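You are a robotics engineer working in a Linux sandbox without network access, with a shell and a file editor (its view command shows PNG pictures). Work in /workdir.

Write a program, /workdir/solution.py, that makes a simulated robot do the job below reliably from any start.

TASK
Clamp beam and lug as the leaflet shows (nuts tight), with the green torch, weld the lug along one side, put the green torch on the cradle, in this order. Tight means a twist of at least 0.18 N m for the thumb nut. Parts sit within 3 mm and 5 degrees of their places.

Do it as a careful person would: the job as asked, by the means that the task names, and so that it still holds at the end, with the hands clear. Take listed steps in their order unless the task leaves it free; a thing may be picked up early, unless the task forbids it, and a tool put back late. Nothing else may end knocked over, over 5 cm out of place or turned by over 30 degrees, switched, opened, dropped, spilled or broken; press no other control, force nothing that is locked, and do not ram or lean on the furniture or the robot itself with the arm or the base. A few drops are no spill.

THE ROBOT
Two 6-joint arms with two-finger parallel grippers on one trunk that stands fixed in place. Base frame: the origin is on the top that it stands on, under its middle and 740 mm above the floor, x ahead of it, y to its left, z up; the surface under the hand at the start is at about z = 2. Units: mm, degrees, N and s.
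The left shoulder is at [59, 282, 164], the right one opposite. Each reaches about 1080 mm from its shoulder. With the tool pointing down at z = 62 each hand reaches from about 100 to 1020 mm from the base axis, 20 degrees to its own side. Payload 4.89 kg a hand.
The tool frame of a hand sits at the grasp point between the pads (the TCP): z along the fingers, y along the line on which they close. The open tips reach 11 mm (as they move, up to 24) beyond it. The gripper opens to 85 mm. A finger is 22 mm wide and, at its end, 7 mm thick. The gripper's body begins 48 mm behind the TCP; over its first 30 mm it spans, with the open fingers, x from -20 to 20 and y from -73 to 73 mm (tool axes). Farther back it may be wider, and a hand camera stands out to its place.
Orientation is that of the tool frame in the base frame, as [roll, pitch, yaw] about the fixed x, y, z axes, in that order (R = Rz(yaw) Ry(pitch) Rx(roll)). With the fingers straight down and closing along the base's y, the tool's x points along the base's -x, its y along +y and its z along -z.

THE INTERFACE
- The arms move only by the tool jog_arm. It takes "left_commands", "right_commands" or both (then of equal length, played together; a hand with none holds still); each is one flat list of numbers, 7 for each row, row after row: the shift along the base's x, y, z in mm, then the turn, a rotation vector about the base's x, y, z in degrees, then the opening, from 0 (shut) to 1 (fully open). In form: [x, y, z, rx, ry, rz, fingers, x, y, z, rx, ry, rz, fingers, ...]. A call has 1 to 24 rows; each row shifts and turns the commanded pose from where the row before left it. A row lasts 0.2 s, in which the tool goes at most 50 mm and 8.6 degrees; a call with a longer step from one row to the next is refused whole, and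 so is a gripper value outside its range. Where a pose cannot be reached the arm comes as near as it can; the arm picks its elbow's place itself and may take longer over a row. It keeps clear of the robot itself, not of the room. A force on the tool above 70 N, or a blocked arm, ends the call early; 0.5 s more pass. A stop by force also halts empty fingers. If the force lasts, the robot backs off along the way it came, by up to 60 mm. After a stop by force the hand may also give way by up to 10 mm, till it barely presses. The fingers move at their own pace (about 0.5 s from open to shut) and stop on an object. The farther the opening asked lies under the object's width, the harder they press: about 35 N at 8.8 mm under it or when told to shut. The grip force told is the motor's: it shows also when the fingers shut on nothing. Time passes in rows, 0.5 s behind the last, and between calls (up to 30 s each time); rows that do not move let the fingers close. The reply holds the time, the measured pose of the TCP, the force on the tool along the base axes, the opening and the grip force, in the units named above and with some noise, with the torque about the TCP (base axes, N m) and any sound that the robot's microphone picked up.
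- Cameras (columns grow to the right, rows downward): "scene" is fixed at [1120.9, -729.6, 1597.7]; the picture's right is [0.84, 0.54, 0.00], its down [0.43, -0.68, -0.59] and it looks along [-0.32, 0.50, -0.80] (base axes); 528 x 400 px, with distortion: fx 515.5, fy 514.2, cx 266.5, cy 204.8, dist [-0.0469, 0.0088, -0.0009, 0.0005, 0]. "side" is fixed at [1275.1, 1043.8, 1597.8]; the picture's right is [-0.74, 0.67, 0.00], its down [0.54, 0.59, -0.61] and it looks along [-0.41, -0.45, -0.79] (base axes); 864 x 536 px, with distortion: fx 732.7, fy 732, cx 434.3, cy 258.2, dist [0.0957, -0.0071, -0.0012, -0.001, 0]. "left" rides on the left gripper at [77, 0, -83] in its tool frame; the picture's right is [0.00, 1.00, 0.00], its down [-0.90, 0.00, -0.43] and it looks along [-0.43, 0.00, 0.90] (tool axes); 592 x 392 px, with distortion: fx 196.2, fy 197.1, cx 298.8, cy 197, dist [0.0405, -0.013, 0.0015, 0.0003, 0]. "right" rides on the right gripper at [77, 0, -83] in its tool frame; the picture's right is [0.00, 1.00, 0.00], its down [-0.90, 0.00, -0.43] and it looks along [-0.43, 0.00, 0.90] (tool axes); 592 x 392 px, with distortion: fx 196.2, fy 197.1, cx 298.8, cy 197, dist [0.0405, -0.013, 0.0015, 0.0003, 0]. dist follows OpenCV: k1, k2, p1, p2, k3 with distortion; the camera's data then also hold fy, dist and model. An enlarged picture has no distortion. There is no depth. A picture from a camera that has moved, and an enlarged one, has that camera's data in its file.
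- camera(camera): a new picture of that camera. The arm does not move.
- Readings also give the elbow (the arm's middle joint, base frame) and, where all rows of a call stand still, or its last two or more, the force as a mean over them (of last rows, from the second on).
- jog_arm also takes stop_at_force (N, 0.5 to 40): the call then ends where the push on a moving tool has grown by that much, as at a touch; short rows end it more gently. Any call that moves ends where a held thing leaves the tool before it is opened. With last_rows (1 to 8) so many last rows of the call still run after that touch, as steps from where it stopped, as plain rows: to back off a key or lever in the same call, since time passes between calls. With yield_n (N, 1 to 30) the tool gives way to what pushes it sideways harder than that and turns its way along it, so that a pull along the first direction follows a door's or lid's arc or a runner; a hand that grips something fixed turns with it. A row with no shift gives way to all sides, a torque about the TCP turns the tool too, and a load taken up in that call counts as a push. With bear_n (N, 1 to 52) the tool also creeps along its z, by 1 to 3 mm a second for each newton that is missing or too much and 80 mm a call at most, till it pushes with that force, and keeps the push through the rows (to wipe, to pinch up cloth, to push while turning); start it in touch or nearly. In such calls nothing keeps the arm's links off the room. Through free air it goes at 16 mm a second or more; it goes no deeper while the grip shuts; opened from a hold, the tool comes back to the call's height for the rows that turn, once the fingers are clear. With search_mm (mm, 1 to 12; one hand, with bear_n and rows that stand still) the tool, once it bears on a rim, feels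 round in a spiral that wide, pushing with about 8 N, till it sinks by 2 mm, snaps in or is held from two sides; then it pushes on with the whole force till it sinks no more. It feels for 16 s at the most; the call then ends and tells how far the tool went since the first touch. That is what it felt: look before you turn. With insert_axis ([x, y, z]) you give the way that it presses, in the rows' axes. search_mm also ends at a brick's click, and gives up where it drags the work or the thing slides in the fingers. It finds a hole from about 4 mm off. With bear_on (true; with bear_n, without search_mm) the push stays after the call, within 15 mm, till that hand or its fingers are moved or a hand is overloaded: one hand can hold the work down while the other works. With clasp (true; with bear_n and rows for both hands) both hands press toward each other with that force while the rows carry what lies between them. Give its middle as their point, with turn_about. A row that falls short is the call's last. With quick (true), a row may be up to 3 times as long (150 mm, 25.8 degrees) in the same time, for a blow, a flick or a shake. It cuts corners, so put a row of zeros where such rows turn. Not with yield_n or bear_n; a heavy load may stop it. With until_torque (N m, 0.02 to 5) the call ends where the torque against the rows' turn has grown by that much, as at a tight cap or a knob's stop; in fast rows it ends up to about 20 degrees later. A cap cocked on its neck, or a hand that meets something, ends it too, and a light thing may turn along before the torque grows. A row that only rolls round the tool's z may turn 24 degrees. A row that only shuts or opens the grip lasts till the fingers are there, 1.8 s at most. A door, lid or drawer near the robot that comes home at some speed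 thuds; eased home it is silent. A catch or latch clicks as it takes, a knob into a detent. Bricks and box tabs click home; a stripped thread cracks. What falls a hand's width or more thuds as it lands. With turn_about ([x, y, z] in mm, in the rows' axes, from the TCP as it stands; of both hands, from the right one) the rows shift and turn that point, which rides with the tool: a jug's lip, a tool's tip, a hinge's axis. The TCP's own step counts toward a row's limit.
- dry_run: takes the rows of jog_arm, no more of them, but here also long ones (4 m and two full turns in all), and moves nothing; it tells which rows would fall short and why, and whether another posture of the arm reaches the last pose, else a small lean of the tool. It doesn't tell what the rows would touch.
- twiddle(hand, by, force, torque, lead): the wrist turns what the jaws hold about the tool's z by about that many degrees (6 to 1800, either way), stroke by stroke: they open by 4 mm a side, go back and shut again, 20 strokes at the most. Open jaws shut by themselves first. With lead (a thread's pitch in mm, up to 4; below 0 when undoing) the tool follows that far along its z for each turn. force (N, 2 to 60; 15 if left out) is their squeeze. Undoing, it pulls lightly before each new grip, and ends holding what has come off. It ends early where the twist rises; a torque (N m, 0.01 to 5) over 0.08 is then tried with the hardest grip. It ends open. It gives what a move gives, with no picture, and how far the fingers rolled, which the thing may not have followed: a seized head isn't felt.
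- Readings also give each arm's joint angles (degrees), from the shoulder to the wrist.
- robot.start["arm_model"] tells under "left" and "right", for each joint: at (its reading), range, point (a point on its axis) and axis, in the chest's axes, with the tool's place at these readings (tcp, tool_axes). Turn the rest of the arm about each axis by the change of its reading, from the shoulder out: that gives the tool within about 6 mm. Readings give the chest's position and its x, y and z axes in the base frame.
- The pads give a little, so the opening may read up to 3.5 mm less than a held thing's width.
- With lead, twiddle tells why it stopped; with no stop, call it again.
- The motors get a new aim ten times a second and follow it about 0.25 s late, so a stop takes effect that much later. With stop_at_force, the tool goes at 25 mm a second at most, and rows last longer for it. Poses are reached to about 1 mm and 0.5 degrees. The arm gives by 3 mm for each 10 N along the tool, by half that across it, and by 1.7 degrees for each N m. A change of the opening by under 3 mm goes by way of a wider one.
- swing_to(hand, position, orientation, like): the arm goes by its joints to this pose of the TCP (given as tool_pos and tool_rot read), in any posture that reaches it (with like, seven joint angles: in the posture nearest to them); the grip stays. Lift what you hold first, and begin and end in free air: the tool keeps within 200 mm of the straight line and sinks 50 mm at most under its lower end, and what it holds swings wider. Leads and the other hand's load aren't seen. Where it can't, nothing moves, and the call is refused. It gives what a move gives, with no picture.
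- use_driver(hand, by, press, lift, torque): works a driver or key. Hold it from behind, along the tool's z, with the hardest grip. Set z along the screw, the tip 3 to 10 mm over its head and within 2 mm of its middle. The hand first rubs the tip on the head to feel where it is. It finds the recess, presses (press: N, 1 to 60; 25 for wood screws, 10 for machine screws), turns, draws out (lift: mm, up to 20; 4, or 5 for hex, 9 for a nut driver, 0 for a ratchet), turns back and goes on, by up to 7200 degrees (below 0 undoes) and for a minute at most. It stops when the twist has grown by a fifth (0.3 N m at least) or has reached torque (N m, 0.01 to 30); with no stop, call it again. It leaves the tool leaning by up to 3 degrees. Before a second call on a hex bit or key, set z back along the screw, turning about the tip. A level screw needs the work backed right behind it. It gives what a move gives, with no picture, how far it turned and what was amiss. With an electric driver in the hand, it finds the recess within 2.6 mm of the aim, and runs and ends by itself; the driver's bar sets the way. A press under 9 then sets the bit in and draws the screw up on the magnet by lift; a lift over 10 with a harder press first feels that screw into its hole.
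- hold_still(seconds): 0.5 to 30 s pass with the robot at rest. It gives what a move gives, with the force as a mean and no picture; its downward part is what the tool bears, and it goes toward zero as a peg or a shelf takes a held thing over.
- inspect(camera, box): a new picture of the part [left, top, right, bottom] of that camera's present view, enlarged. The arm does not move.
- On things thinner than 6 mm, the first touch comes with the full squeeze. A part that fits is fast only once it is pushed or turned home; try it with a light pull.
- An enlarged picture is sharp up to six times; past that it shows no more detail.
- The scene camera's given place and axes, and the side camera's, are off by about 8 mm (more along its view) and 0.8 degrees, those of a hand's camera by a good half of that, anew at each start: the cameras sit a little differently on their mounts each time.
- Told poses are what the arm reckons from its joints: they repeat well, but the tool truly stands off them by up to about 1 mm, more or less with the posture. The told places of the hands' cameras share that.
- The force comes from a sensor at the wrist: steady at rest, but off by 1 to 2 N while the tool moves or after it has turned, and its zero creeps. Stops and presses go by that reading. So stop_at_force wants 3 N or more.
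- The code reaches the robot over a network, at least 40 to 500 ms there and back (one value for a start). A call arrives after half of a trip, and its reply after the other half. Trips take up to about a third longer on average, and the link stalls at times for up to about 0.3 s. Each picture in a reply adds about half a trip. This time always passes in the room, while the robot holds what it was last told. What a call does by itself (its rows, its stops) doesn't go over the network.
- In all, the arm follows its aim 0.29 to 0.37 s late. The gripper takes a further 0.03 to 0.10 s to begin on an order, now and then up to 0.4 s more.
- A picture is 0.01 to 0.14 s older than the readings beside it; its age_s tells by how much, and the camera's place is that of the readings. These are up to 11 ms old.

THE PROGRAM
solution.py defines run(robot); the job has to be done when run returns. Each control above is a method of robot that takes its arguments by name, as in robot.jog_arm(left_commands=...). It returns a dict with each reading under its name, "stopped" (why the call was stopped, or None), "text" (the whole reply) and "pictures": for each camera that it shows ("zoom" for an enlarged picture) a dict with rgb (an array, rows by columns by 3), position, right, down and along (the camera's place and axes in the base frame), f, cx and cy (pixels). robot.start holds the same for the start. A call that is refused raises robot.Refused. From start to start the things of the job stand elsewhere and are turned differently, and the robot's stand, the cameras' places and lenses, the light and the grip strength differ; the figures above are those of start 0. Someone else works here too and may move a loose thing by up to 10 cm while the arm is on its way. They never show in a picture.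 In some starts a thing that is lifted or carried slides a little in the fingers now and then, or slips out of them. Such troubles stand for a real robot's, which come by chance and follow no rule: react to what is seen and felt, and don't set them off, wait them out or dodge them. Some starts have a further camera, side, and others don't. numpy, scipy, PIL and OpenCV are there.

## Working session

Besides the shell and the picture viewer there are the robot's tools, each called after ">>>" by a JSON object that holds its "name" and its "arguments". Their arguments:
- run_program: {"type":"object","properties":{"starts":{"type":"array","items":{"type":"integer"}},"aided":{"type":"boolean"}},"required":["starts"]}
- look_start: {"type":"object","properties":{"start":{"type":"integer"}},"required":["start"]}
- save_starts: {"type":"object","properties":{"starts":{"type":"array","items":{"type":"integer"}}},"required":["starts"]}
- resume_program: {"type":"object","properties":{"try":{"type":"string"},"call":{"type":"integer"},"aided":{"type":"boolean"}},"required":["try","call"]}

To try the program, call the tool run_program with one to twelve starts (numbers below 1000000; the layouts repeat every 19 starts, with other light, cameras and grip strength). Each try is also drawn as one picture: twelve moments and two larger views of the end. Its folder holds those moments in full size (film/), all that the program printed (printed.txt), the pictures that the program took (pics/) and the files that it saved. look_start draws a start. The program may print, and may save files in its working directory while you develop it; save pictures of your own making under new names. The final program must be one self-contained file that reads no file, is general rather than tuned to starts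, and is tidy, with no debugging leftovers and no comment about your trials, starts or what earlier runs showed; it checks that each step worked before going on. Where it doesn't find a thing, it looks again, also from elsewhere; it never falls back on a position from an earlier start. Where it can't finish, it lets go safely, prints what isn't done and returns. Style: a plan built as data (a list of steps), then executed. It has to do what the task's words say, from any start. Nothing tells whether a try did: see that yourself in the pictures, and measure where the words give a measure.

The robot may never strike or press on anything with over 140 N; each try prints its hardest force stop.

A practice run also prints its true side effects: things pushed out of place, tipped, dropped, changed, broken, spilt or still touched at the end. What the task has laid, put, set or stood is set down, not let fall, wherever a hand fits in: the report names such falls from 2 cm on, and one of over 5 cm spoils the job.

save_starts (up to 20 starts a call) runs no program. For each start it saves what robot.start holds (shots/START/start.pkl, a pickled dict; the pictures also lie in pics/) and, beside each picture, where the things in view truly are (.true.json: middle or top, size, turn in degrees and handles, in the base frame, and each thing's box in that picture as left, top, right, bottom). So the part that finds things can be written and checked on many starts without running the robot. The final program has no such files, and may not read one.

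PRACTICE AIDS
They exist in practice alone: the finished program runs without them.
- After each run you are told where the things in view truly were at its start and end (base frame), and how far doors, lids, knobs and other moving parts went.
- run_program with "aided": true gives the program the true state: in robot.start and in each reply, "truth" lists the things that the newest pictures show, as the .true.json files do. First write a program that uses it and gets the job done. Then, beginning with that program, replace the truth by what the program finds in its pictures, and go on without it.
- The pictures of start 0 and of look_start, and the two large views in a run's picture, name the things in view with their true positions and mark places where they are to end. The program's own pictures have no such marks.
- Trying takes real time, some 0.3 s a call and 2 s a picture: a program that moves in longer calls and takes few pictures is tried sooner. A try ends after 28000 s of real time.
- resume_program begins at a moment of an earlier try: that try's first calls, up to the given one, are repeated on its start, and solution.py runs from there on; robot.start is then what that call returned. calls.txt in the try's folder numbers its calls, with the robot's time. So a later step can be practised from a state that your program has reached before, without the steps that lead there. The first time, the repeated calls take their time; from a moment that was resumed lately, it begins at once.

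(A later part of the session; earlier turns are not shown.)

View /workdir/runs/038_start169/film.png

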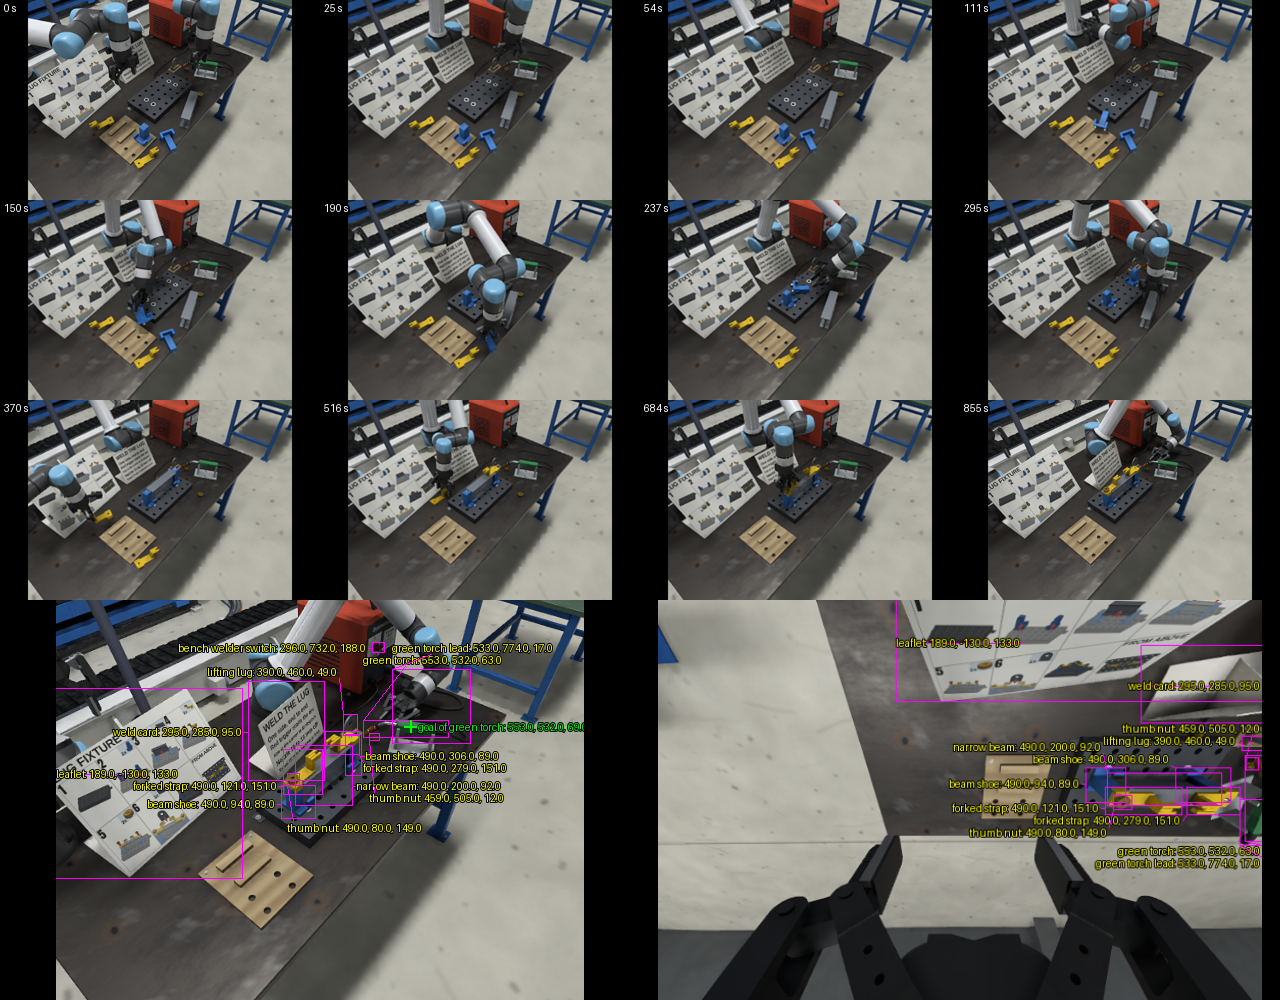

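```bash
cd /workdir && cat src/f_rig.py && cat dev/load.py && ls runs/038_start169/film runs/038_start169/pics | head -50
```

```text
# ---------------------------------------------------------------- the robot, and what it knows of the bench

ROW_SHIFT, ROW_TURN, ROW_SECONDS, ROWS_IN_CALL = 45, 7.5, 0.2, 24
BENCH_RIM, CARRYING_LANE, CARRYING_HEIGHT = 690, (400, 590), 50


def calls_along(frames, pace):
    """Cuts a way into calls that start and end gently. Each is a list of shifts and turns."""
    lengths = [max(gap(a, b) / np.array([ROW_SHIFT, ROW_TURN])) / pace + 1e-9 for a, b in zip(frames, frames[1:])]
    marks = np.cumsum([0, *lengths])
    calls = int(np.ceil(marks[-1] / (ROWS_IN_CALL - 2)))
    count = int(np.ceil(marks[-1] / calls)) + 2
    speeds = np.tile([min(k + 1, count - k, 3) for k in range(count)], calls)
    places = np.interp(np.cumsum([0, *speeds]) / speeds.sum() * marks[-1], marks, np.arange(len(marks)))
    before = np.minimum(places.astype(int), len(frames) - 2)
    stops = [blend(frames[k], frames[k + 1], place - k) for k, place in zip(before, places)]
    rows = [[*(b[:3, 3] - a[:3, 3]), *spin_of(b[:3, :3] @ a[:3, :3].T)] for a, b in zip(stops, stops[1:])]
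    return [rows[k:k + count] for k in range(0, len(rows), count)]


def strides(a, b):
    """How far apart two postures are, in steps that move the arm by about a finger's width."""
    return np.max(np.abs(b - a) / [1, 1, 1.5, 3, 3, 6], axis=-1)


def filled_in(postures):
    legs = [np.linspace(a, b, int(strides(a, b)) + 2)[1:] for a, b in zip(postures, postures[1:])]
    return np.vstack([postures[0], *legs])


def winding_way(start, goal, clear):
    """Grows clear branches from both ends till two of them meet, and cuts the corners that can be cut."""
    rng = np.random.default_rng(0)
    trees = [[start]], [[goal]]
    for k in range(1500):
        own, other = trees[k % 2], trees[1 - k % 2]
        target = start + rng.uniform(size=6) * (goal - start) + rng.normal(size=6) * [8, 15, 20, 25, 25, 20]
        branch = min(own, key=lambda postures: strides(postures[-1], target))
        tip = branch[-1] + (target - branch[-1]) * min(1, rng.choice([2, 5, 12, 30]) / strides(branch[-1], target))
        if clear([branch[-1], tip]):
            own.append([*branch, tip])
            meeting = min(other, key=lambda postures: strides(postures[-1], tip))
            if clear([tip, meeting[-1]]):
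                ahead, way = (own[-1] + meeting[::-1])[::-1 if k % 2 else 1], [start]
                while len(ahead) > 1:
                    ahead = ahead[next((n for n in range(len(ahead) - 1, 1, -1) if clear([way[-1], ahead[n]])), 1):]
                    way.append(ahead[0])
                return way
    return None


def fall_hazard(arm, postures):
    """Grows with how long the held thing is carried, how high, and how far from the middle lane of the bench."""
    frames = arm.posture(filled_in(postures))[0] @ arm.grip
    corners = frames[:, :3, :3] @ arm.held.solid.corners.T + frames[:, :3, 3:]
    ahead, heights = corners[:, 0].mean(1), corners[:, 2].min(1)
    peril = np.maximum(heights, CARRYING_HEIGHT) + np.abs(ahead - np.clip(ahead, *CARRYING_LANE))
    shifts = np.linalg.norm(np.diff(frames[:, :3, 3], axis=0), axis=1)
    turns = np.linalg.norm(spin_of(frames[1:, :3, :3] @ frames[:-1, :3, :3].transpose(0, 2, 1)), axis=1)
    return np.hypot(shifts / ROW_SHIFT, turns / ROW_TURN) @ (peril[1:] * peril[:-1])


def low_way(arm, way, clear):
    """Bends a way down and in from the rim, bit by bit, so that the held thing has nowhere far to fall."""
    rng = np.random.default_rng(0)
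    way = [way[0], *np.vstack([np.linspace(a, b, 2 + 8 // len(way))[1:] for a, b in zip(way, way[1:])])]
    for reach in np.geomspace(50, 3, 800):
        k = rng.integers(1, len(way) - 1)
        straightened = way[k] + rng.uniform() * ((way[k - 1] + way[k + 1]) / 2 - way[k])
        frame, nudge = arm.posture(straightened)[0][0], reach * rng.normal(size=4)
        bend = arm.joints_for(pose(frame[:3, 3] + nudge[:3], spin(nudge[3] / 2 * Z) @ frame[:3, :3]))[0]
        legs = [way[k - 1], bend, way[k + 1]]
        if arm.allows(bend) and fall_hazard(arm, legs) < fall_hazard(arm, way[k - 1:k + 2]) and clear(legs):
            way[k] = bend
    return way


class Rig:
    """Moves the arms round the known things, and takes pictures.

    unsettled maps each thing that is not known to be at rest to the trail of points along which it last went.
    """

    def __init__(self, robot):
        self.robot = robot
        self.arms = {side: Arm(side, robot.start) for side in ("left", "right")}
        self.finders = {camera: View(camera, picture, []) for camera, picture in robot.start["pictures"].items()}
        self.eyes = {side: inverse(arm.pose) @ self.finders[side].told for side, arm in self.arms.items()}
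        self.mounts = {camera: np.eye(4) for camera in self.finders}
        self.things = []
        self.fitted = []
        self.unsettled = {}
        self.failures = []
        self.homes = {}

    def other(self, arm):
        return self.arms["left" if arm.side == "right" else "right"]

    def all_but(self, *things):
        return [thing for thing in self.things if thing not in things]

    def one(self, name):
        return next(thing for thing in self.things if thing.name == name)

    def call(self, control, **arguments):
        reply = getattr(self.robot, control)(**arguments)
        for arm in self.arms.values():
            arm.read(reply)
            if arm.held:
                arm.held.pose = arm.pose @ arm.grip
        return reply

    # ------------------------------------------------------------ pictures

    def robot_balls(self):
        return np.vstack([arm.balls()[0] for arm in self.arms.values()])

    def finder(self, camera):
        """The camera's whole field as it stands now, without a new picture."""
        view = self.finders[camera]
        if camera in self.arms:
            view.told = self.arms[camera].pose @ self.eyes[camera]
        view.robot_balls = self.robot_balls()
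        return view.mounted(self.mounts[camera])

    def look(self, camera, point=None, radius=0):
        """A picture of what lies within the radius of a point, or else of the field beside the fingers."""
        finder = self.finder(camera)
        middle, half = finder.size * [0.5, 0.34], finder.size * 0.34
        if point is not None:
            around = finder.project(point + radius * np.vstack([finder.pose[:3, 1], -finder.pose[:3, 1]]))[0]
            half = finder.size / 2 * np.clip(np.ptp(around[:, 1]) / finder.size[1], 1 / 6, 1)
            middle = np.clip(around.mean(0), half, finder.size - half)
        reply = self.robot.inspect(camera=camera, box=np.append(middle - half, middle + half).round(1).tolist())
        return View(camera, reply["pictures"]["zoom"], finder.robot_balls).mounted(self.mounts[camera])

    def views_of(self, thing, margin=20):
        """Close pictures of a thing from each camera that has it in sight."""
        others = self.all_but(thing)
        points = apply(thing.pose, thing.solid.points)
        return [self.look(camera, thing.middle, thing.solid.radius + margin) for camera in self.finders
                if self.finder(camera).shows(points, others).mean() > 0.3]

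    # ------------------------------------------------------------ room

    def room(self, arm, joints, opening=None, held=None, things=None, other_joints=None):
        """The least room round an arm's links, round its hand and round a held thing, for each posture."""
        balls, others = arm.balls(joints, opening, held), self.other(arm).balls(other_joints)
        hand_end = Arm.LINK_BALLS + len(hand_balls(0))
        room = room_around(balls, things or self.all_but(arm.held))
        outermost = np.flatnonzero((others[0, :, 3] > 10) | (others[0, :, 3] < 2))
        to_other = ball_gaps(balls[:, [*outermost, *range(hand_end, balls.shape[1], 12)]], others[:, outermost])
        to_itself = ball_gaps(balls[:, hand_end - 3:hand_end], balls[:, :Arm.LINK_BALLS - 5])
        links = np.min([room[:, Arm.SHOULDER_BALLS:Arm.LINK_BALLS].min(1), to_other - 20, to_itself + 10], axis=0)
        return np.array([links, room[:, Arm.LINK_BALLS:hand_end].min(1), room[:, hand_end:].min(1, initial=40)])

    def way_to(self, arm, goal, wanted_room):
        """Postures that lead from where the arm stands to the goal posture, clear of everything known."""
        held = arm.held.at(arm.grip) if arm.held else None
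        ends = np.array([arm.joints, goal])
        room_at_ends = self.room(arm, ends, held=held) - 1
        lowest, highest = np.minimum(ends.min(0), arm.low) - 0.5, np.maximum(ends.max(0), arm.high) + 0.5
        lowest[0] = min(*ends[:, 0], 0) - 0.5

        def clear(postures):
            if not np.all((postures >= lowest) & (postures <= highest)):
                return False
            way = filled_in(postures)
            rising = room_at_ends[:, None] + wanted_room / 30 * strides(way[:, None], ends)
            needed = np.minimum(rising.min(2), wanted_room)
            return all(np.all(self.room(arm, way[::n], held=held) >= needed[:, ::n]) for n in (-7, 1))

        frames = arm.posture(ends)[0]
        detours = [[]]
        for height in frames[:, 2, 3].max() + np.array([0, 40, 80, 130, 200, 280]):
            raised = arm.joints_for([shifted(frame, (height - frame[2, 3]) * Z) for frame in frames])
            detours += [raised[:1], raised[1:], raised]
        ways = ([ends[0], *detour, goal] for detour in detours)
        way = next(filter(clear, ways), None) or winding_way(*ends, clear)
        return low_way(arm, way, clear) if way and held and held.name != "torch" else way

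    # ------------------------------------------------------------ moves

    def jog(self, rows, **options):
        """Plays shifts and turns, given for each arm that is to move, and keeps track of the commanded poses."""
        commands = {f"{arm.side}_commands": [round(float(value), 4) for row in own
                                             for value in (*row, arm.asked_opening / FULL_OPENING)]
                    for arm, own in rows.items()}
        reply = self.call("jog_arm", **commands, **options)
        for arm, own in rows.items():
            for row in own:
                arm.aim = pose(arm.aim[:3, 3] + row[:3], spin(row[3:]) @ arm.aim[:3, :3])
            astray = reply["stopped"] or max(gap(arm.aim, arm.pose)) > 4
            arm.aim = blend(arm.aim, arm.pose, 1 if astray else 0.15)
        return reply

    def follow(self, arm, frames, pace=1.0, **options):
        """Moves the tool through the poses. Tells why it was stopped, if it was."""
        if arm.held:
            self.unsettled[arm.held] = np.array([arm.held.at(frame @ arm.grip).middle for frame in [arm.aim, *frames]])
        for rows in calls_along([arm.aim, *frames], pace):
            stopped = self.jog({arm: rows}, **options)["stopped"]
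            self.check_hold(arm)
            if stopped:
                return stopped
        return None

    def check_hold(self, arm):
        thing = arm.held
        if not thing or (arm.opening > arm.held_width - 3 and arm.squeeze > 3):
            return
        self.set_fingers(arm, 0)
        arm.held_width = arm.opening
        if arm.opening > EMPTY_OPENING:
            raise Trouble(f"the {thing.name} is no longer held as it was taken")
        trail, arm.held = self.unsettled[thing], None
        self.unsettled[thing] = trail[:np.linalg.norm(trail - thing.middle, axis=1).argmin() + 1]
        self.set_fingers(arm, SHOVING_OPENING)
        raise Trouble(f"the {thing.name} slipped out of the fingers")

    def move(self, arm, goal, pace=0.5):
        """Goes straight to a pose, with nothing expected in the way."""
        stopped = self.follow(arm, [goal], pace)
        if stopped or gap(arm.pose, goal)[0] > 6:
            raise Trouble(f"the {arm.side} arm did not arrive ({stopped})")

    def feel_to(self, arm, goal, force, speed):
        """Creeps to a pose, in mm a second, or till the tool meets something. Gives how far short it stopped."""
        self.call("hold_still", seconds=0.5)
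        way = unit(goal[:3, 3] - arm.pose[:3, 3])
        self.follow(arm, [goal], speed * ROW_SECONDS / ROW_SHIFT, stop_at_force=force)
        return (goal[:3, 3] - arm.pose[:3, 3]) @ way

    def set_fingers(self, arm, opening):
        arm.asked_opening = min(opening, FULL_OPENING)
        self.jog({arm: np.zeros((1, 6))})

    def travel(self, arm, goal):
        """Goes through free air to a posture."""
        if not arm.allows(goal):
            raise Trouble(f"a place is out of the {arm.side} arm's reach")
        for wanted_room, pace in ((22, 0.6 if arm.held else 1), (8, 0.3)):
            way = self.way_to(arm, goal, wanted_room)
            if way:
                break
        else:
            raise Trouble(f"no clear way for the {arm.side} arm")
        frames = arm.posture(filled_in(way))[0]
        stopped = self.follow(arm, frames[1:], pace)
        if stopped or gap(arm.pose, frames[-1])[0] > 8:
            raise Trouble(f"the {arm.side} arm did not arrive ({stopped})")

    def park(self, arm):
        if np.abs(arm.joints - REST_JOINTS).max() > 3:
            self.travel(arm, REST_JOINTS)
import pickle,time,glob,json,sys
for _f in sorted(glob.glob('/workdir/src/*.py')): exec(compile(open(_f).read(),_f,'exec'))
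exec(open('/workdir/dev/draw.py').read())
def heading(frame): return np.degrees(np.arctan2(frame[1, 0], frame[0, 0]))
def wrap(angle): return (angle + 180) % 360 - 180
class Fake:
    def __init__(s,start): s.start=start
def start_of(s): return pickle.load(open(f'/workdir/shots/{s}/start.pkl','rb'))
def truth_of(s):
    seen={}
    for f in glob.glob(f'/workdir/shots/{s%19}/pics/*.true.json'):
        for t in json.load(open(f))['things']: seen[(t['name'],tuple(t.get('centre',t.get('top'))))]=t
    return [t for k,t in sorted(seen.items())]
def survey_of(run):
    d=pickle.load(open(f'{run}/survey.pkl','rb'))
    rig=Rig(Fake(d['start']))
    for a in rig.arms.values(): a.joints=REST_JOINTS.copy(); a.pose=a.posture(REST_JOINTS)[0][0]
    return rig,[View(e['camera'],e['picture'],e['balls']).mounted(np.eye(4)) for e in d['log']]
def versus(t,s,key):
    T=min([x for x in truth_of(s) if key in x['name']],key=lambda x:np.linalg.norm(np.array(x['centre'])-t.middle))
    return f"{(t.middle-T['centre']).round(1)} yaw {wrap(heading(t.pose)+180-T['yaw']):.0f} tilt {angle_between(t.pose[:3,2],Z):.0f}/{T['tilt']}"
def add_lead(rig):
    if rig.things and not any(t.name=='earth lead' for t in rig.things): rig.things.append(Thing('earth lead',FEET_AND_EARTH_LEAD,pose(rig.one('plate').pose[:3,3])@turn_by(90)))
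def world(run):
    rig,views=survey_of(run)
    rig.mounts,T=pickle.load(open(run+'/world.pkl','rb'))
    rig.things=[Thing(n,PLATE if n=='plate' else SEARCHES[n][0],p) for n,p in T]; add_lead(rig)
    for v in views: v.mounted(rig.mounts[v.camera])
    return rig,views
def tell(m):
    a,b=m.take.place.pose@m.grasp.pose,m.leave.place.pose@m.grasp.pose
    return f"{m.thing.name} {m.thing.middle[:2].round()} {m.arm.side[0]} w{m.grasp.width:.0f} {'' if m.leave.place.is_seat else 'STOP'} to {m.thing.at(m.leave.place.pose).middle.round()} dn{-m.leave.place.pose[2,:3].round(1)} cost {m.cost:.1f} ({m.take.cost:.1f} {m.leave.cost:.1f}) lean {angle_between(a[:3,2],-Z):.0f} {angle_between(b[:3,2],-Z):.0f}"
def why(rig,arm,thing,place,g,spare=5):
    tool=place@g.pose
    joints = arm.joints_for([tool, blend(tool, tool @ APPROACH, 0.3), tool @ APPROACH, shifted(tool, (55) * Z)])
    head=f'{arm.side[0]} w{g.width:.0f} lean {angle_between(tool[:3,2],-Z):.0f} q{joints[0].round()}'
    if not arm.allows(joints).all(): return head+' joints'
    b=arm.balls(joints,g.width+2*spare)[:,5:]
    out=[]
    for t in rig.all_but(thing)+[None]:
        r=room_around(b,[t] if t else [])
        k=np.unravel_index(r.argmin(),r.shape)
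        out.append((round(float(r.min())-0.1*(t is None),1),t.name if t else 'bench',int(k[0]),int(k[1]+5-35)))
    return f"{head} {sorted(out)[:2]} {rig.room(arm, joints, g.width+2*spare, None, rig.all_but(thing), REST_JOINTS).min(1)[:2].round()}"
def restore(run,s):
    rig=Rig(Fake(pickle.load(open(f'/workdir/runs/{run}/first.pkl','rb'))))
    rig.mounts,rig.homes=s['mounts'],s['homes']
    rig.things=[Thing(n,{'plate': PLATE, 'earth lead': FEET_AND_EARTH_LEAD}.get(n) or SEARCHES[n][0],p) for n,p in s['things']]; add_lead(rig)
    rig.fitted=[rig.things[k] for k in s['fitted']]; rig.unsettled={rig.things[k]:v for k,v in s.get('unsettled',{}).items()}
    for side,a in rig.arms.items():
        h,a.grip,a.held_width,a.held_from,a.asked_opening,a.way_out,a.pose,a.opening=s['arms'][side]
        a.held=None if h is None else rig.things[h]; a.joints=a.joints_for(a.pose)[0]; a.aim=a.pose
    return rig
def unpack(rig,packed):
    return [View(e['camera'],dict(e['picture'],rgb=cv2.imdecode(e['jpg'],1)),e['balls']).mounted(rig.mounts[e['camera']]) for e in packed]
def moment(run,k):
    d=pickle.load(open(f'/workdir/runs/{run}/m{k:03d}.pkl','rb'))
    rig=restore(run,d['state']); return rig,unpack(rig,d['views']),rig.things[d['index']],d
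def bench(run,k,key='state'):
    d=pickle.load(open(f'/workdir/runs/{run}/b{k:03d}.pkl','rb'))
    rig=restore(run,d[key]); return rig,unpack(rig,d['views'])
def state(run,k): return restore(run,pickle.load(open(f'/workdir/runs/{run}/state{k}.pkl','rb')))
def crop(v,things,others,centre,radius,H=300,label=''):
    p,dep=v.project(centre); r=radius*v.focal/dep; sc=H/2/r
    M=np.array([[sc,0,H*0.755-sc*p[0]],[0,sc,H/2-sc*p[1]]])
    im=cv2.warpAffine(v.rgb[...,::-1].copy(),M,(int(H*1.51),H),flags=cv2.INTER_CUBIC)
    for t in things:
        i=v.visible_edges(t,[*things,*others])
        if not len(i): continue
        px,_=v.project(apply(t.pose,t.solid.points[i])); _,_,m,c,ps=v.match_edges(t,i,0.8)
        for q,ok in zip(px@M[:,:2].T+M[:,2],(np.abs(m)<np.maximum(0.8,1.1*ps))&(c>0.25)):
            cv2.circle(im,tuple((q*16).round().astype(int)),16,((0,255,0) if t is things[0] else (255,255,0)) if ok else (0,0,255),-1,cv2.LINE_AA,4)
    cv2.putText(im,label+' '+v.camera,(4,14),0,0.5,(255,0,255),1)
    return im
runs/038_start169/film:
00_0s.png
01_25s.png
02_54s.png
03_111s.png
04_150s.png
05_190s.png
06_237s.png
07_295s.png
08_370s.png
09_516s.png
10_684s.png
11_855s.png

runs/038_start169/pics:
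542_zoom.json
542_zoom.png
543_zoom.json
543_zoom.png
544_zoom.json
544_zoom.png
545_zoom.json
545_zoom.png
546_zoom.json
546_zoom.png
547_zoom.json
547_zoom.png
548_zoom.json
548_zoom.png
549_zoom.json
549_zoom.png
550_zoom.json
550_zoom.png
551_zoom.json
551_zoom.png
557_zoom.json
557_zoom.png
558_zoom.json
558_zoom.png
559_zoom.json
559_zoom.png
560_zoom.json
560_zoom.png
```

```bash
cd /workdir && cat src/b_models.py src/g_survey.py
```

```text
# ---------------------------------------------------------------- the things of the job, each in its own frame

PLATE_TOP = 42
SHOE_FLOOR, POST_TOP, STUD_TOP, STUD_X, PIN_LENGTH = 10, 90, 105, -20, 11
STRAP_THICKNESS, FORK_TOP = 8, 48
NUT_HEIGHT, THREAD_PITCH = 17, 1.25
LUG_HALF_LENGTH, LUG_HALF_THICKNESS = 32, 3
NOZZLE_WAY = unit([1, 0, -1])
NOZZLE_END = 40 * X + 78 * NOZZLE_WAY
TORCH_IN_CRADLE = pose([64.5, 0, 85])
LUG_IN_HOLDER, LUG_SIDEWAYS_IN_HOLDER = pose([0, 0, 8]), pose([-33, 0, 40], spin(90 * Y))
WELDER_ON_LEAD = pose([580, 365, 0]) @ turn_by(-90)


def octagon(width, height, corner):
    return [(a * y, b * z) for a in (-1, 1) for b in (-1, 1)
            for y, z in ((width, height - corner), (width - corner, height))]


def sign(depth, width, height, lean):
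    """A flat foot and a face that leans back from its front edge, in strips so that their boxes hug it."""
    levels = np.linspace(0, 1, int(height / 14))
    face = [np.array([(depth / 2 - lean * share - back, side * width / 2, height * share)
                      for share in (low, high) for back in (0, 1) for side in (-1, 1)])
            for low, high in zip(levels, levels[1:])]
    return Solid([box(-depth / 2, depth / 2 - 0.5, -width / 2, width / 2, 0, 0.8), *face], spacing=8)


PLATE_HOLES = [(x, y, PLATE_TOP) for x in range(-150, 151, 50) for y in (-75, -25, 25, 75)]
PLATE = Solid([box(-175, 175, -100, 100, 0, PLATE_TOP)],
              [(hole, 8, Z) for hole in PLATE_HOLES]
              + [((x, y, PLATE_TOP + 0.2), 13.1, Z) for x in (-100, 100) for y in (-25, 25)], spacing=6)
FEET_AND_EARTH_LEAD = Solid(
    [box(175, 198, 58, 92, 0, 8), box(-198, -175, 58, 92, 0, 8), box(92.5, 107.5, 100, 122, 6, 23),
     *cord([(100, 122, 14), (103, 144, 12), (125, 160, 5), (190, 172, 5), (290, 178, 5), (470, 167, 5)], 4.5)],
    spacing=8)
SHOE = Solid([box(-35.8, 24, -34, 34, 0, SHOE_FLOOR),
              np.vstack([box(-35.8, -1, -15, 15, 9, POST_TOP - 2), box(-35.8, -3, -15, 15, 9, POST_TOP)]),
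              *both_sides(prism(-0.6, 24, [(23.7, 9), (34, 9), (34, 30), (25.7, 30), (23.7, 28)])),
              *both_sides(turned(25 * Y, [(1, 7.8), (1.5 - PIN_LENGTH, 7.8), (-PIN_LENGTH, 6.3)])),
              turned(STUD_X * X, [(POST_TOP - 1, 4), (STUD_TOP - 1, 4), (STUD_TOP, 3)])], spacing=3)
BEAM = Solid([box(-100, 100, -23, 23, 0, 5), box(-100, 100, -23, 23, 75, 80), box(-100, 100, -1.9, 1.9, 1, 79)],
             spacing=4)
STRAP = Solid([box(-16, 73, -15.5, 15.5, 0, STRAP_THICKNESS), *both_sides(box(-14, 14, 15.5, 20.5, -10, 8)),
               box(61, 73, -11, 11, 7, 35), box(61, 85, -3.6, 3.6, 34, FORK_TOP),
               *both_sides(prism(61, 98, [(3.5, 34), (11, 34), (11, FORK_TOP), (5.5, FORK_TOP), (3.5, 46)]))],
              [(STRAP_THICKNESS * Z, 4.45, Z), (0 * Z, 4.45, -Z)])
NUT = Solid([turned(0 * Z, [(4, 14.2), (NUT_HEIGHT, 14.2)]), turned(0 * Z, [(0, 8), (5, 8)])],
            [(NUT_HEIGHT * Z, 4.8, Z), (0 * Z, 4.8, -Z)] * 2, spacing=3)
LUG = Solid([np.vstack([box(-32, 32, -3, 3, 0, 1)] + [(32 * np.cos(a), y, 50 + 32 * np.sin(a))
                                                      for a in np.linspace(0, np.pi, 17) for y in (-3, 3)])],
            [((0, 3 * side, 53), 11.1, side * Y) for side in (-1, 1)])
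HOLDER = Solid([box(-45, 45, -25, 25, 0, 8), *both_sides(box(-30, 30, 5.6, 16, 7, 26))])
BOARD = Solid([box(-110, 110, -90, 90, 0, 14), box(-87, -63, -50, 54, 1, 28), box(-22, 2, -50, 54, 1, 28)],
              [((x, y, 14), 8.5, Z) for x in (40, 90) for y in (-45, 35)], spacing=5)
TORCH = Solid([np.vstack([prism(-120, -6, octagon(15.1, 16.1, 6)), prism(-126, 0, octagon(9.5, 10.1, 3.8))]),
               turned(0 * X, [(-1, 4.6), (30, 4.6)], X), turned(0 * X, [(-125, 12.1), (-161, 7.8)], X),
               turned(40 * X, [(18.7, 10.5), (28.4, 10.5)], NOZZLE_WAY),
               turned(40 * X, [(28, 9.8), (59, 9.8), (77.6, 7)], NOZZLE_WAY),
               box(-52.4, -22.4, -21.5, -14, -8, 8)], spacing=3)
CRADLE = Solid([box(-72.5, 72.5, -40, 40, 0, 4)]
               + [piece for x in (-59.5, 49.5) for piece in (
                   box(x, x + 10, -24, 24, 1, 69),
                   *both_sides(prism(x, x + 10, [(16, 68), (24, 68), (24, 87), (20.2, 87), (16, 79)])))], spacing=3)
LEAFLET = sign(193, 420, 265, 146)
CARD = sign(117, 270, 169, 93)
WELDER = Solid([np.vstack([prism(-145, 145, np.add(octagon(110, 140, 10), (0, 150))),
                           box(-155, 155, -100, 100, 20, 280)]),
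                *cord([(-102, 0, 285), (-90, 0, 324), (90, 0, 324), (102, 0, 285)], 6.5),
                box(150, 186, -64, -32, 172, 204)], spacing=10)


# ---------------------------------------------------------------- looking the bench over

CLEAR, SURE, PLAUSIBLE = 0.68, 0.58, 0.45
HAND_MOUNT_PLAY = np.array([5, 5, 6, 0.6, 0.6, 0.6])
FIXED_MOUNT_PLAY = np.array([8, 8, 18, 0.9, 0.9, 0.9])
VIEW_PLAY = (0.3, 0.3, 0.3, 0.04, 0.04, 0.04)
PARTS = ("beam", "shoe", "shoe", "strap", "strap", "nut", "nut", "lug", "torch")


def station(position, yaw, lean=(0, 0, 0)):
    return pose(position, spin(lean) @ spin(yaw * Z) @ POINTING_DOWN)


STATIONS = {"left": [station((540, 380, 290), -90, (18, 0, 0)), station((530, 320, 290), 80, (18, 0, 0)),
                     station((530, 400, 370), 125, (38, 26, 0)), station((590, 270, 290), 160, (0, 8, 0))],
            "right": [station((540, -150, 300), -90), station((550, -130, 300), 90, (-5, 0, 0)),
                      station((500, 130, 290), 90, (20, 0, 0)), station((590, 70, 290), 150, (12, 8, 0))]}


def by_edges(levels, period, colour=None, rest=np.eye(4)):
    return lambda rig, views, thing: standing_guesses(views, thing.solid, levels, period, colour, rest)


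def by_paint(colour):
    def guesses(rig, views, thing):
        others = rig.all_but(thing, *rig.unsettled)
        blobs = [blob for blob in colour_blobs(views, colour, others)[:3] if len(blob) > 100]
        for blob in blobs:
            yield from tumbled_guesses(views, thing.solid, colour, blob, others)
    return guesses


def by_falling(rig, views, thing):
    if thing in rig.unsettled:
        others = rig.all_but(*rig.unsettled)
        yield from shaken_guesses(views, thing, pose(thing.middle), (4, 4, 4, 15, 15, 10), others)
        for scatter in (30, 60, 110):
            yield from fallen_guesses(views, thing.solid, rig.unsettled[thing], scatter, others)


def by_host(host, offset, scatter):
    def guesses(rig, views, thing):
        frame = rig.one(host).pose @ offset
        yield from (frame, rig.one(host).pose @ turn_by(180) @ offset)
        frame = rig.homes.get(thing.name, frame)
        yield from shaken_guesses(views, thing.at(frame), frame, scatter, rig.all_but(thing, *rig.unsettled))
    return guesses


SEARCHES = {
    "leaflet": (LEAFLET, [by_edges([0, 265], 360)]),
    "card": (CARD, [by_edges([0, 169], 360)]),
    "welder": (WELDER, [by_host("earth lead", WELDER_ON_LEAD, (30, 30, 0, 0, 0, 10)), by_edges([20, 280], 360, "red")]),
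    "board": (BOARD, [by_edges([14, 28], 360)]),
    "holder": (HOLDER, [by_edges([8, 26], 180)]),
    "cradle": (CRADLE, [by_edges([4], 180)]),
    "beam": (BEAM, [by_edges([80], 180), by_edges([46], 180, rest=resting(BEAM, Y)), by_falling]),
    "shoe": (SHOE, [by_paint("blue"), by_falling]),
    "strap": (STRAP, [by_paint("yellow"), by_falling]),
    "nut": (NUT, [by_edges([floor + NUT_HEIGHT], 1, "brass", pose(floor * Z)) for floor in (0, PLATE_TOP, 14)]
            + [by_edges([13], 1, "brass", resting(NUT, Z)), by_falling]),
    "lug": (LUG, [by_host("holder", LUG_IN_HOLDER, (20, 1.5, 0.5, 8, 3, 2)),
                  by_edges([6], 360, rest=resting(LUG, Y)), by_falling]),
    "torch": (TORCH, [by_host("cradle", TORCH_IN_CRADLE, (15, 2, 3, 25, 3, 3)), by_falling]),
}


def find(rig, views, thing, needed=PLAUSIBLE):
    """Searches the pictures for a thing, and notes it among the known things if they bear it out so well."""
    guesses = (guess for search in SEARCHES[thing.name][1] for guess in search(rig, views, thing))
    if thing.pose is not None:
        guesses = itertools.chain([thing.pose], guesses)
    play = FREE if thing.name in PARTS else STANDING
    score, found = best_fit(views, thing, guesses, play, rig.all_but(thing, *rig.unsettled), max(needed, SURE))
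    if score > needed:
        thing.pose = shifted(found, -min(apply(found, thing.solid.corners)[:, 2].min(), 0) * Z)
        rig.things = [*rig.all_but(thing), thing]
        rig.unsettled.pop(thing, None)
        rig.homes.setdefault(thing.name, thing.pose)
    return score > needed


def overview(rig):
    """The bench from the hands at rest and, half by half, from the fixed cameras."""
    for side in ("right", "left"):
        rig.park(rig.arms[side])
    views = [rig.look("left"), rig.look("right")]
    return views + [rig.look(camera, np.array([450, y, 70]), 350)
                    for camera in rig.finders if camera not in rig.arms for y in (-90, 380)]


def tour(rig, offset=(0, 0, 0)):
    """Pictures of the bench from all cameras, those on the hands at several stations."""
    views = overview(rig)
    for side, stations in STATIONS.items():
        arm = rig.arms[side]
        rig.set_fingers(arm, FULL_OPENING)
        for frame in stations:
            rig.travel(arm, arm.joints_for(shifted(frame, offset * arm.mirror))[0])
            views.append(rig.look(side))
        rig.park(arm)
    return views


def find_all(rig, views, things):
    """Finds the things, if need be with further pictures from elsewhere."""
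    for offset, needed in ((None, 0.62), ((0, 0, 0), 0.56), ((40, 40, 30), 0.52), ((-50, 10, 20), 0.48)):
        if offset and things:
            views = views[-8:] + tour(rig, offset)
        things = [thing for thing in things
                  if not find(rig, views, thing, needed if thing in rig.unsettled else PLAUSIBLE)]
    if things:
        raise DeadEnd(f"the {things[0].name} is nowhere to be seen")


def calibrate(rig, views, landmarks, share):
    """Works out how the cameras sit on their mounts, from things that stand level on the bench."""
    plays = {camera: share * (HAND_MOUNT_PLAY if camera in rig.arms else FIXED_MOUNT_PLAY) for camera in rig.mounts}
    corrections = fit(views, dict.fromkeys(landmarks, STANDING), others=rig.things, reaches=(6, 5, 4, 3, 2, 1.5, 1, 1),
                      view_play=VIEW_PLAY, mount_plays=plays)
    rig.mounts = {camera: mount @ corrections[camera] for camera, mount in rig.mounts.items()}
    for view in views:
        view.mounted(rig.mounts[view.camera])


def survey(rig):
    """Finds the plate, tunes the cameras on it, and then finds everything else."""
    rig.things, rig.homes = [], {}
    views = tour(rig)
    plate = Thing("plate", PLATE, standing_guesses(views[:1], PLATE, [PLATE_TOP], 180)[0])
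    calibrate(rig, views, [plate], 1)
    holes_apart = [plate.pose @ pose([x, y, 0]) for x in range(-100, 101, 50) for y in (-50, 0, 50)]
    plate.pose = max(holes_apart, key=lambda frame: support(views, plate.at(frame))[0])
    if support(views, plate)[0] < SURE:
        rig.mounts = dict.fromkeys(rig.mounts, np.eye(4))
        raise Trouble("the plate is nowhere to be seen")
    fittings = [Thing("earth lead", FEET_AND_EARTH_LEAD, plate.pose @ turn_by(yaw)) for yaw in (0, 180)]
    rig.things = [plate, max(fittings, key=lambda thing: support(views, thing, [plate], 2)[0])]
    for name in ("leaflet", "card", "board"):
        find(rig, views, Thing(name, SEARCHES[name][0], None))
    calibrate(rig, views, [thing for thing in rig.things if thing.name in ("plate", "board")], 0.3)
    find_all(rig, views, [Thing(name, SEARCHES[name][0], None) for name in ("welder", "holder", "cradle")])
    find_all(rig, views, [Thing(name, SEARCHES[name][0], None) for name in PARTS])
```

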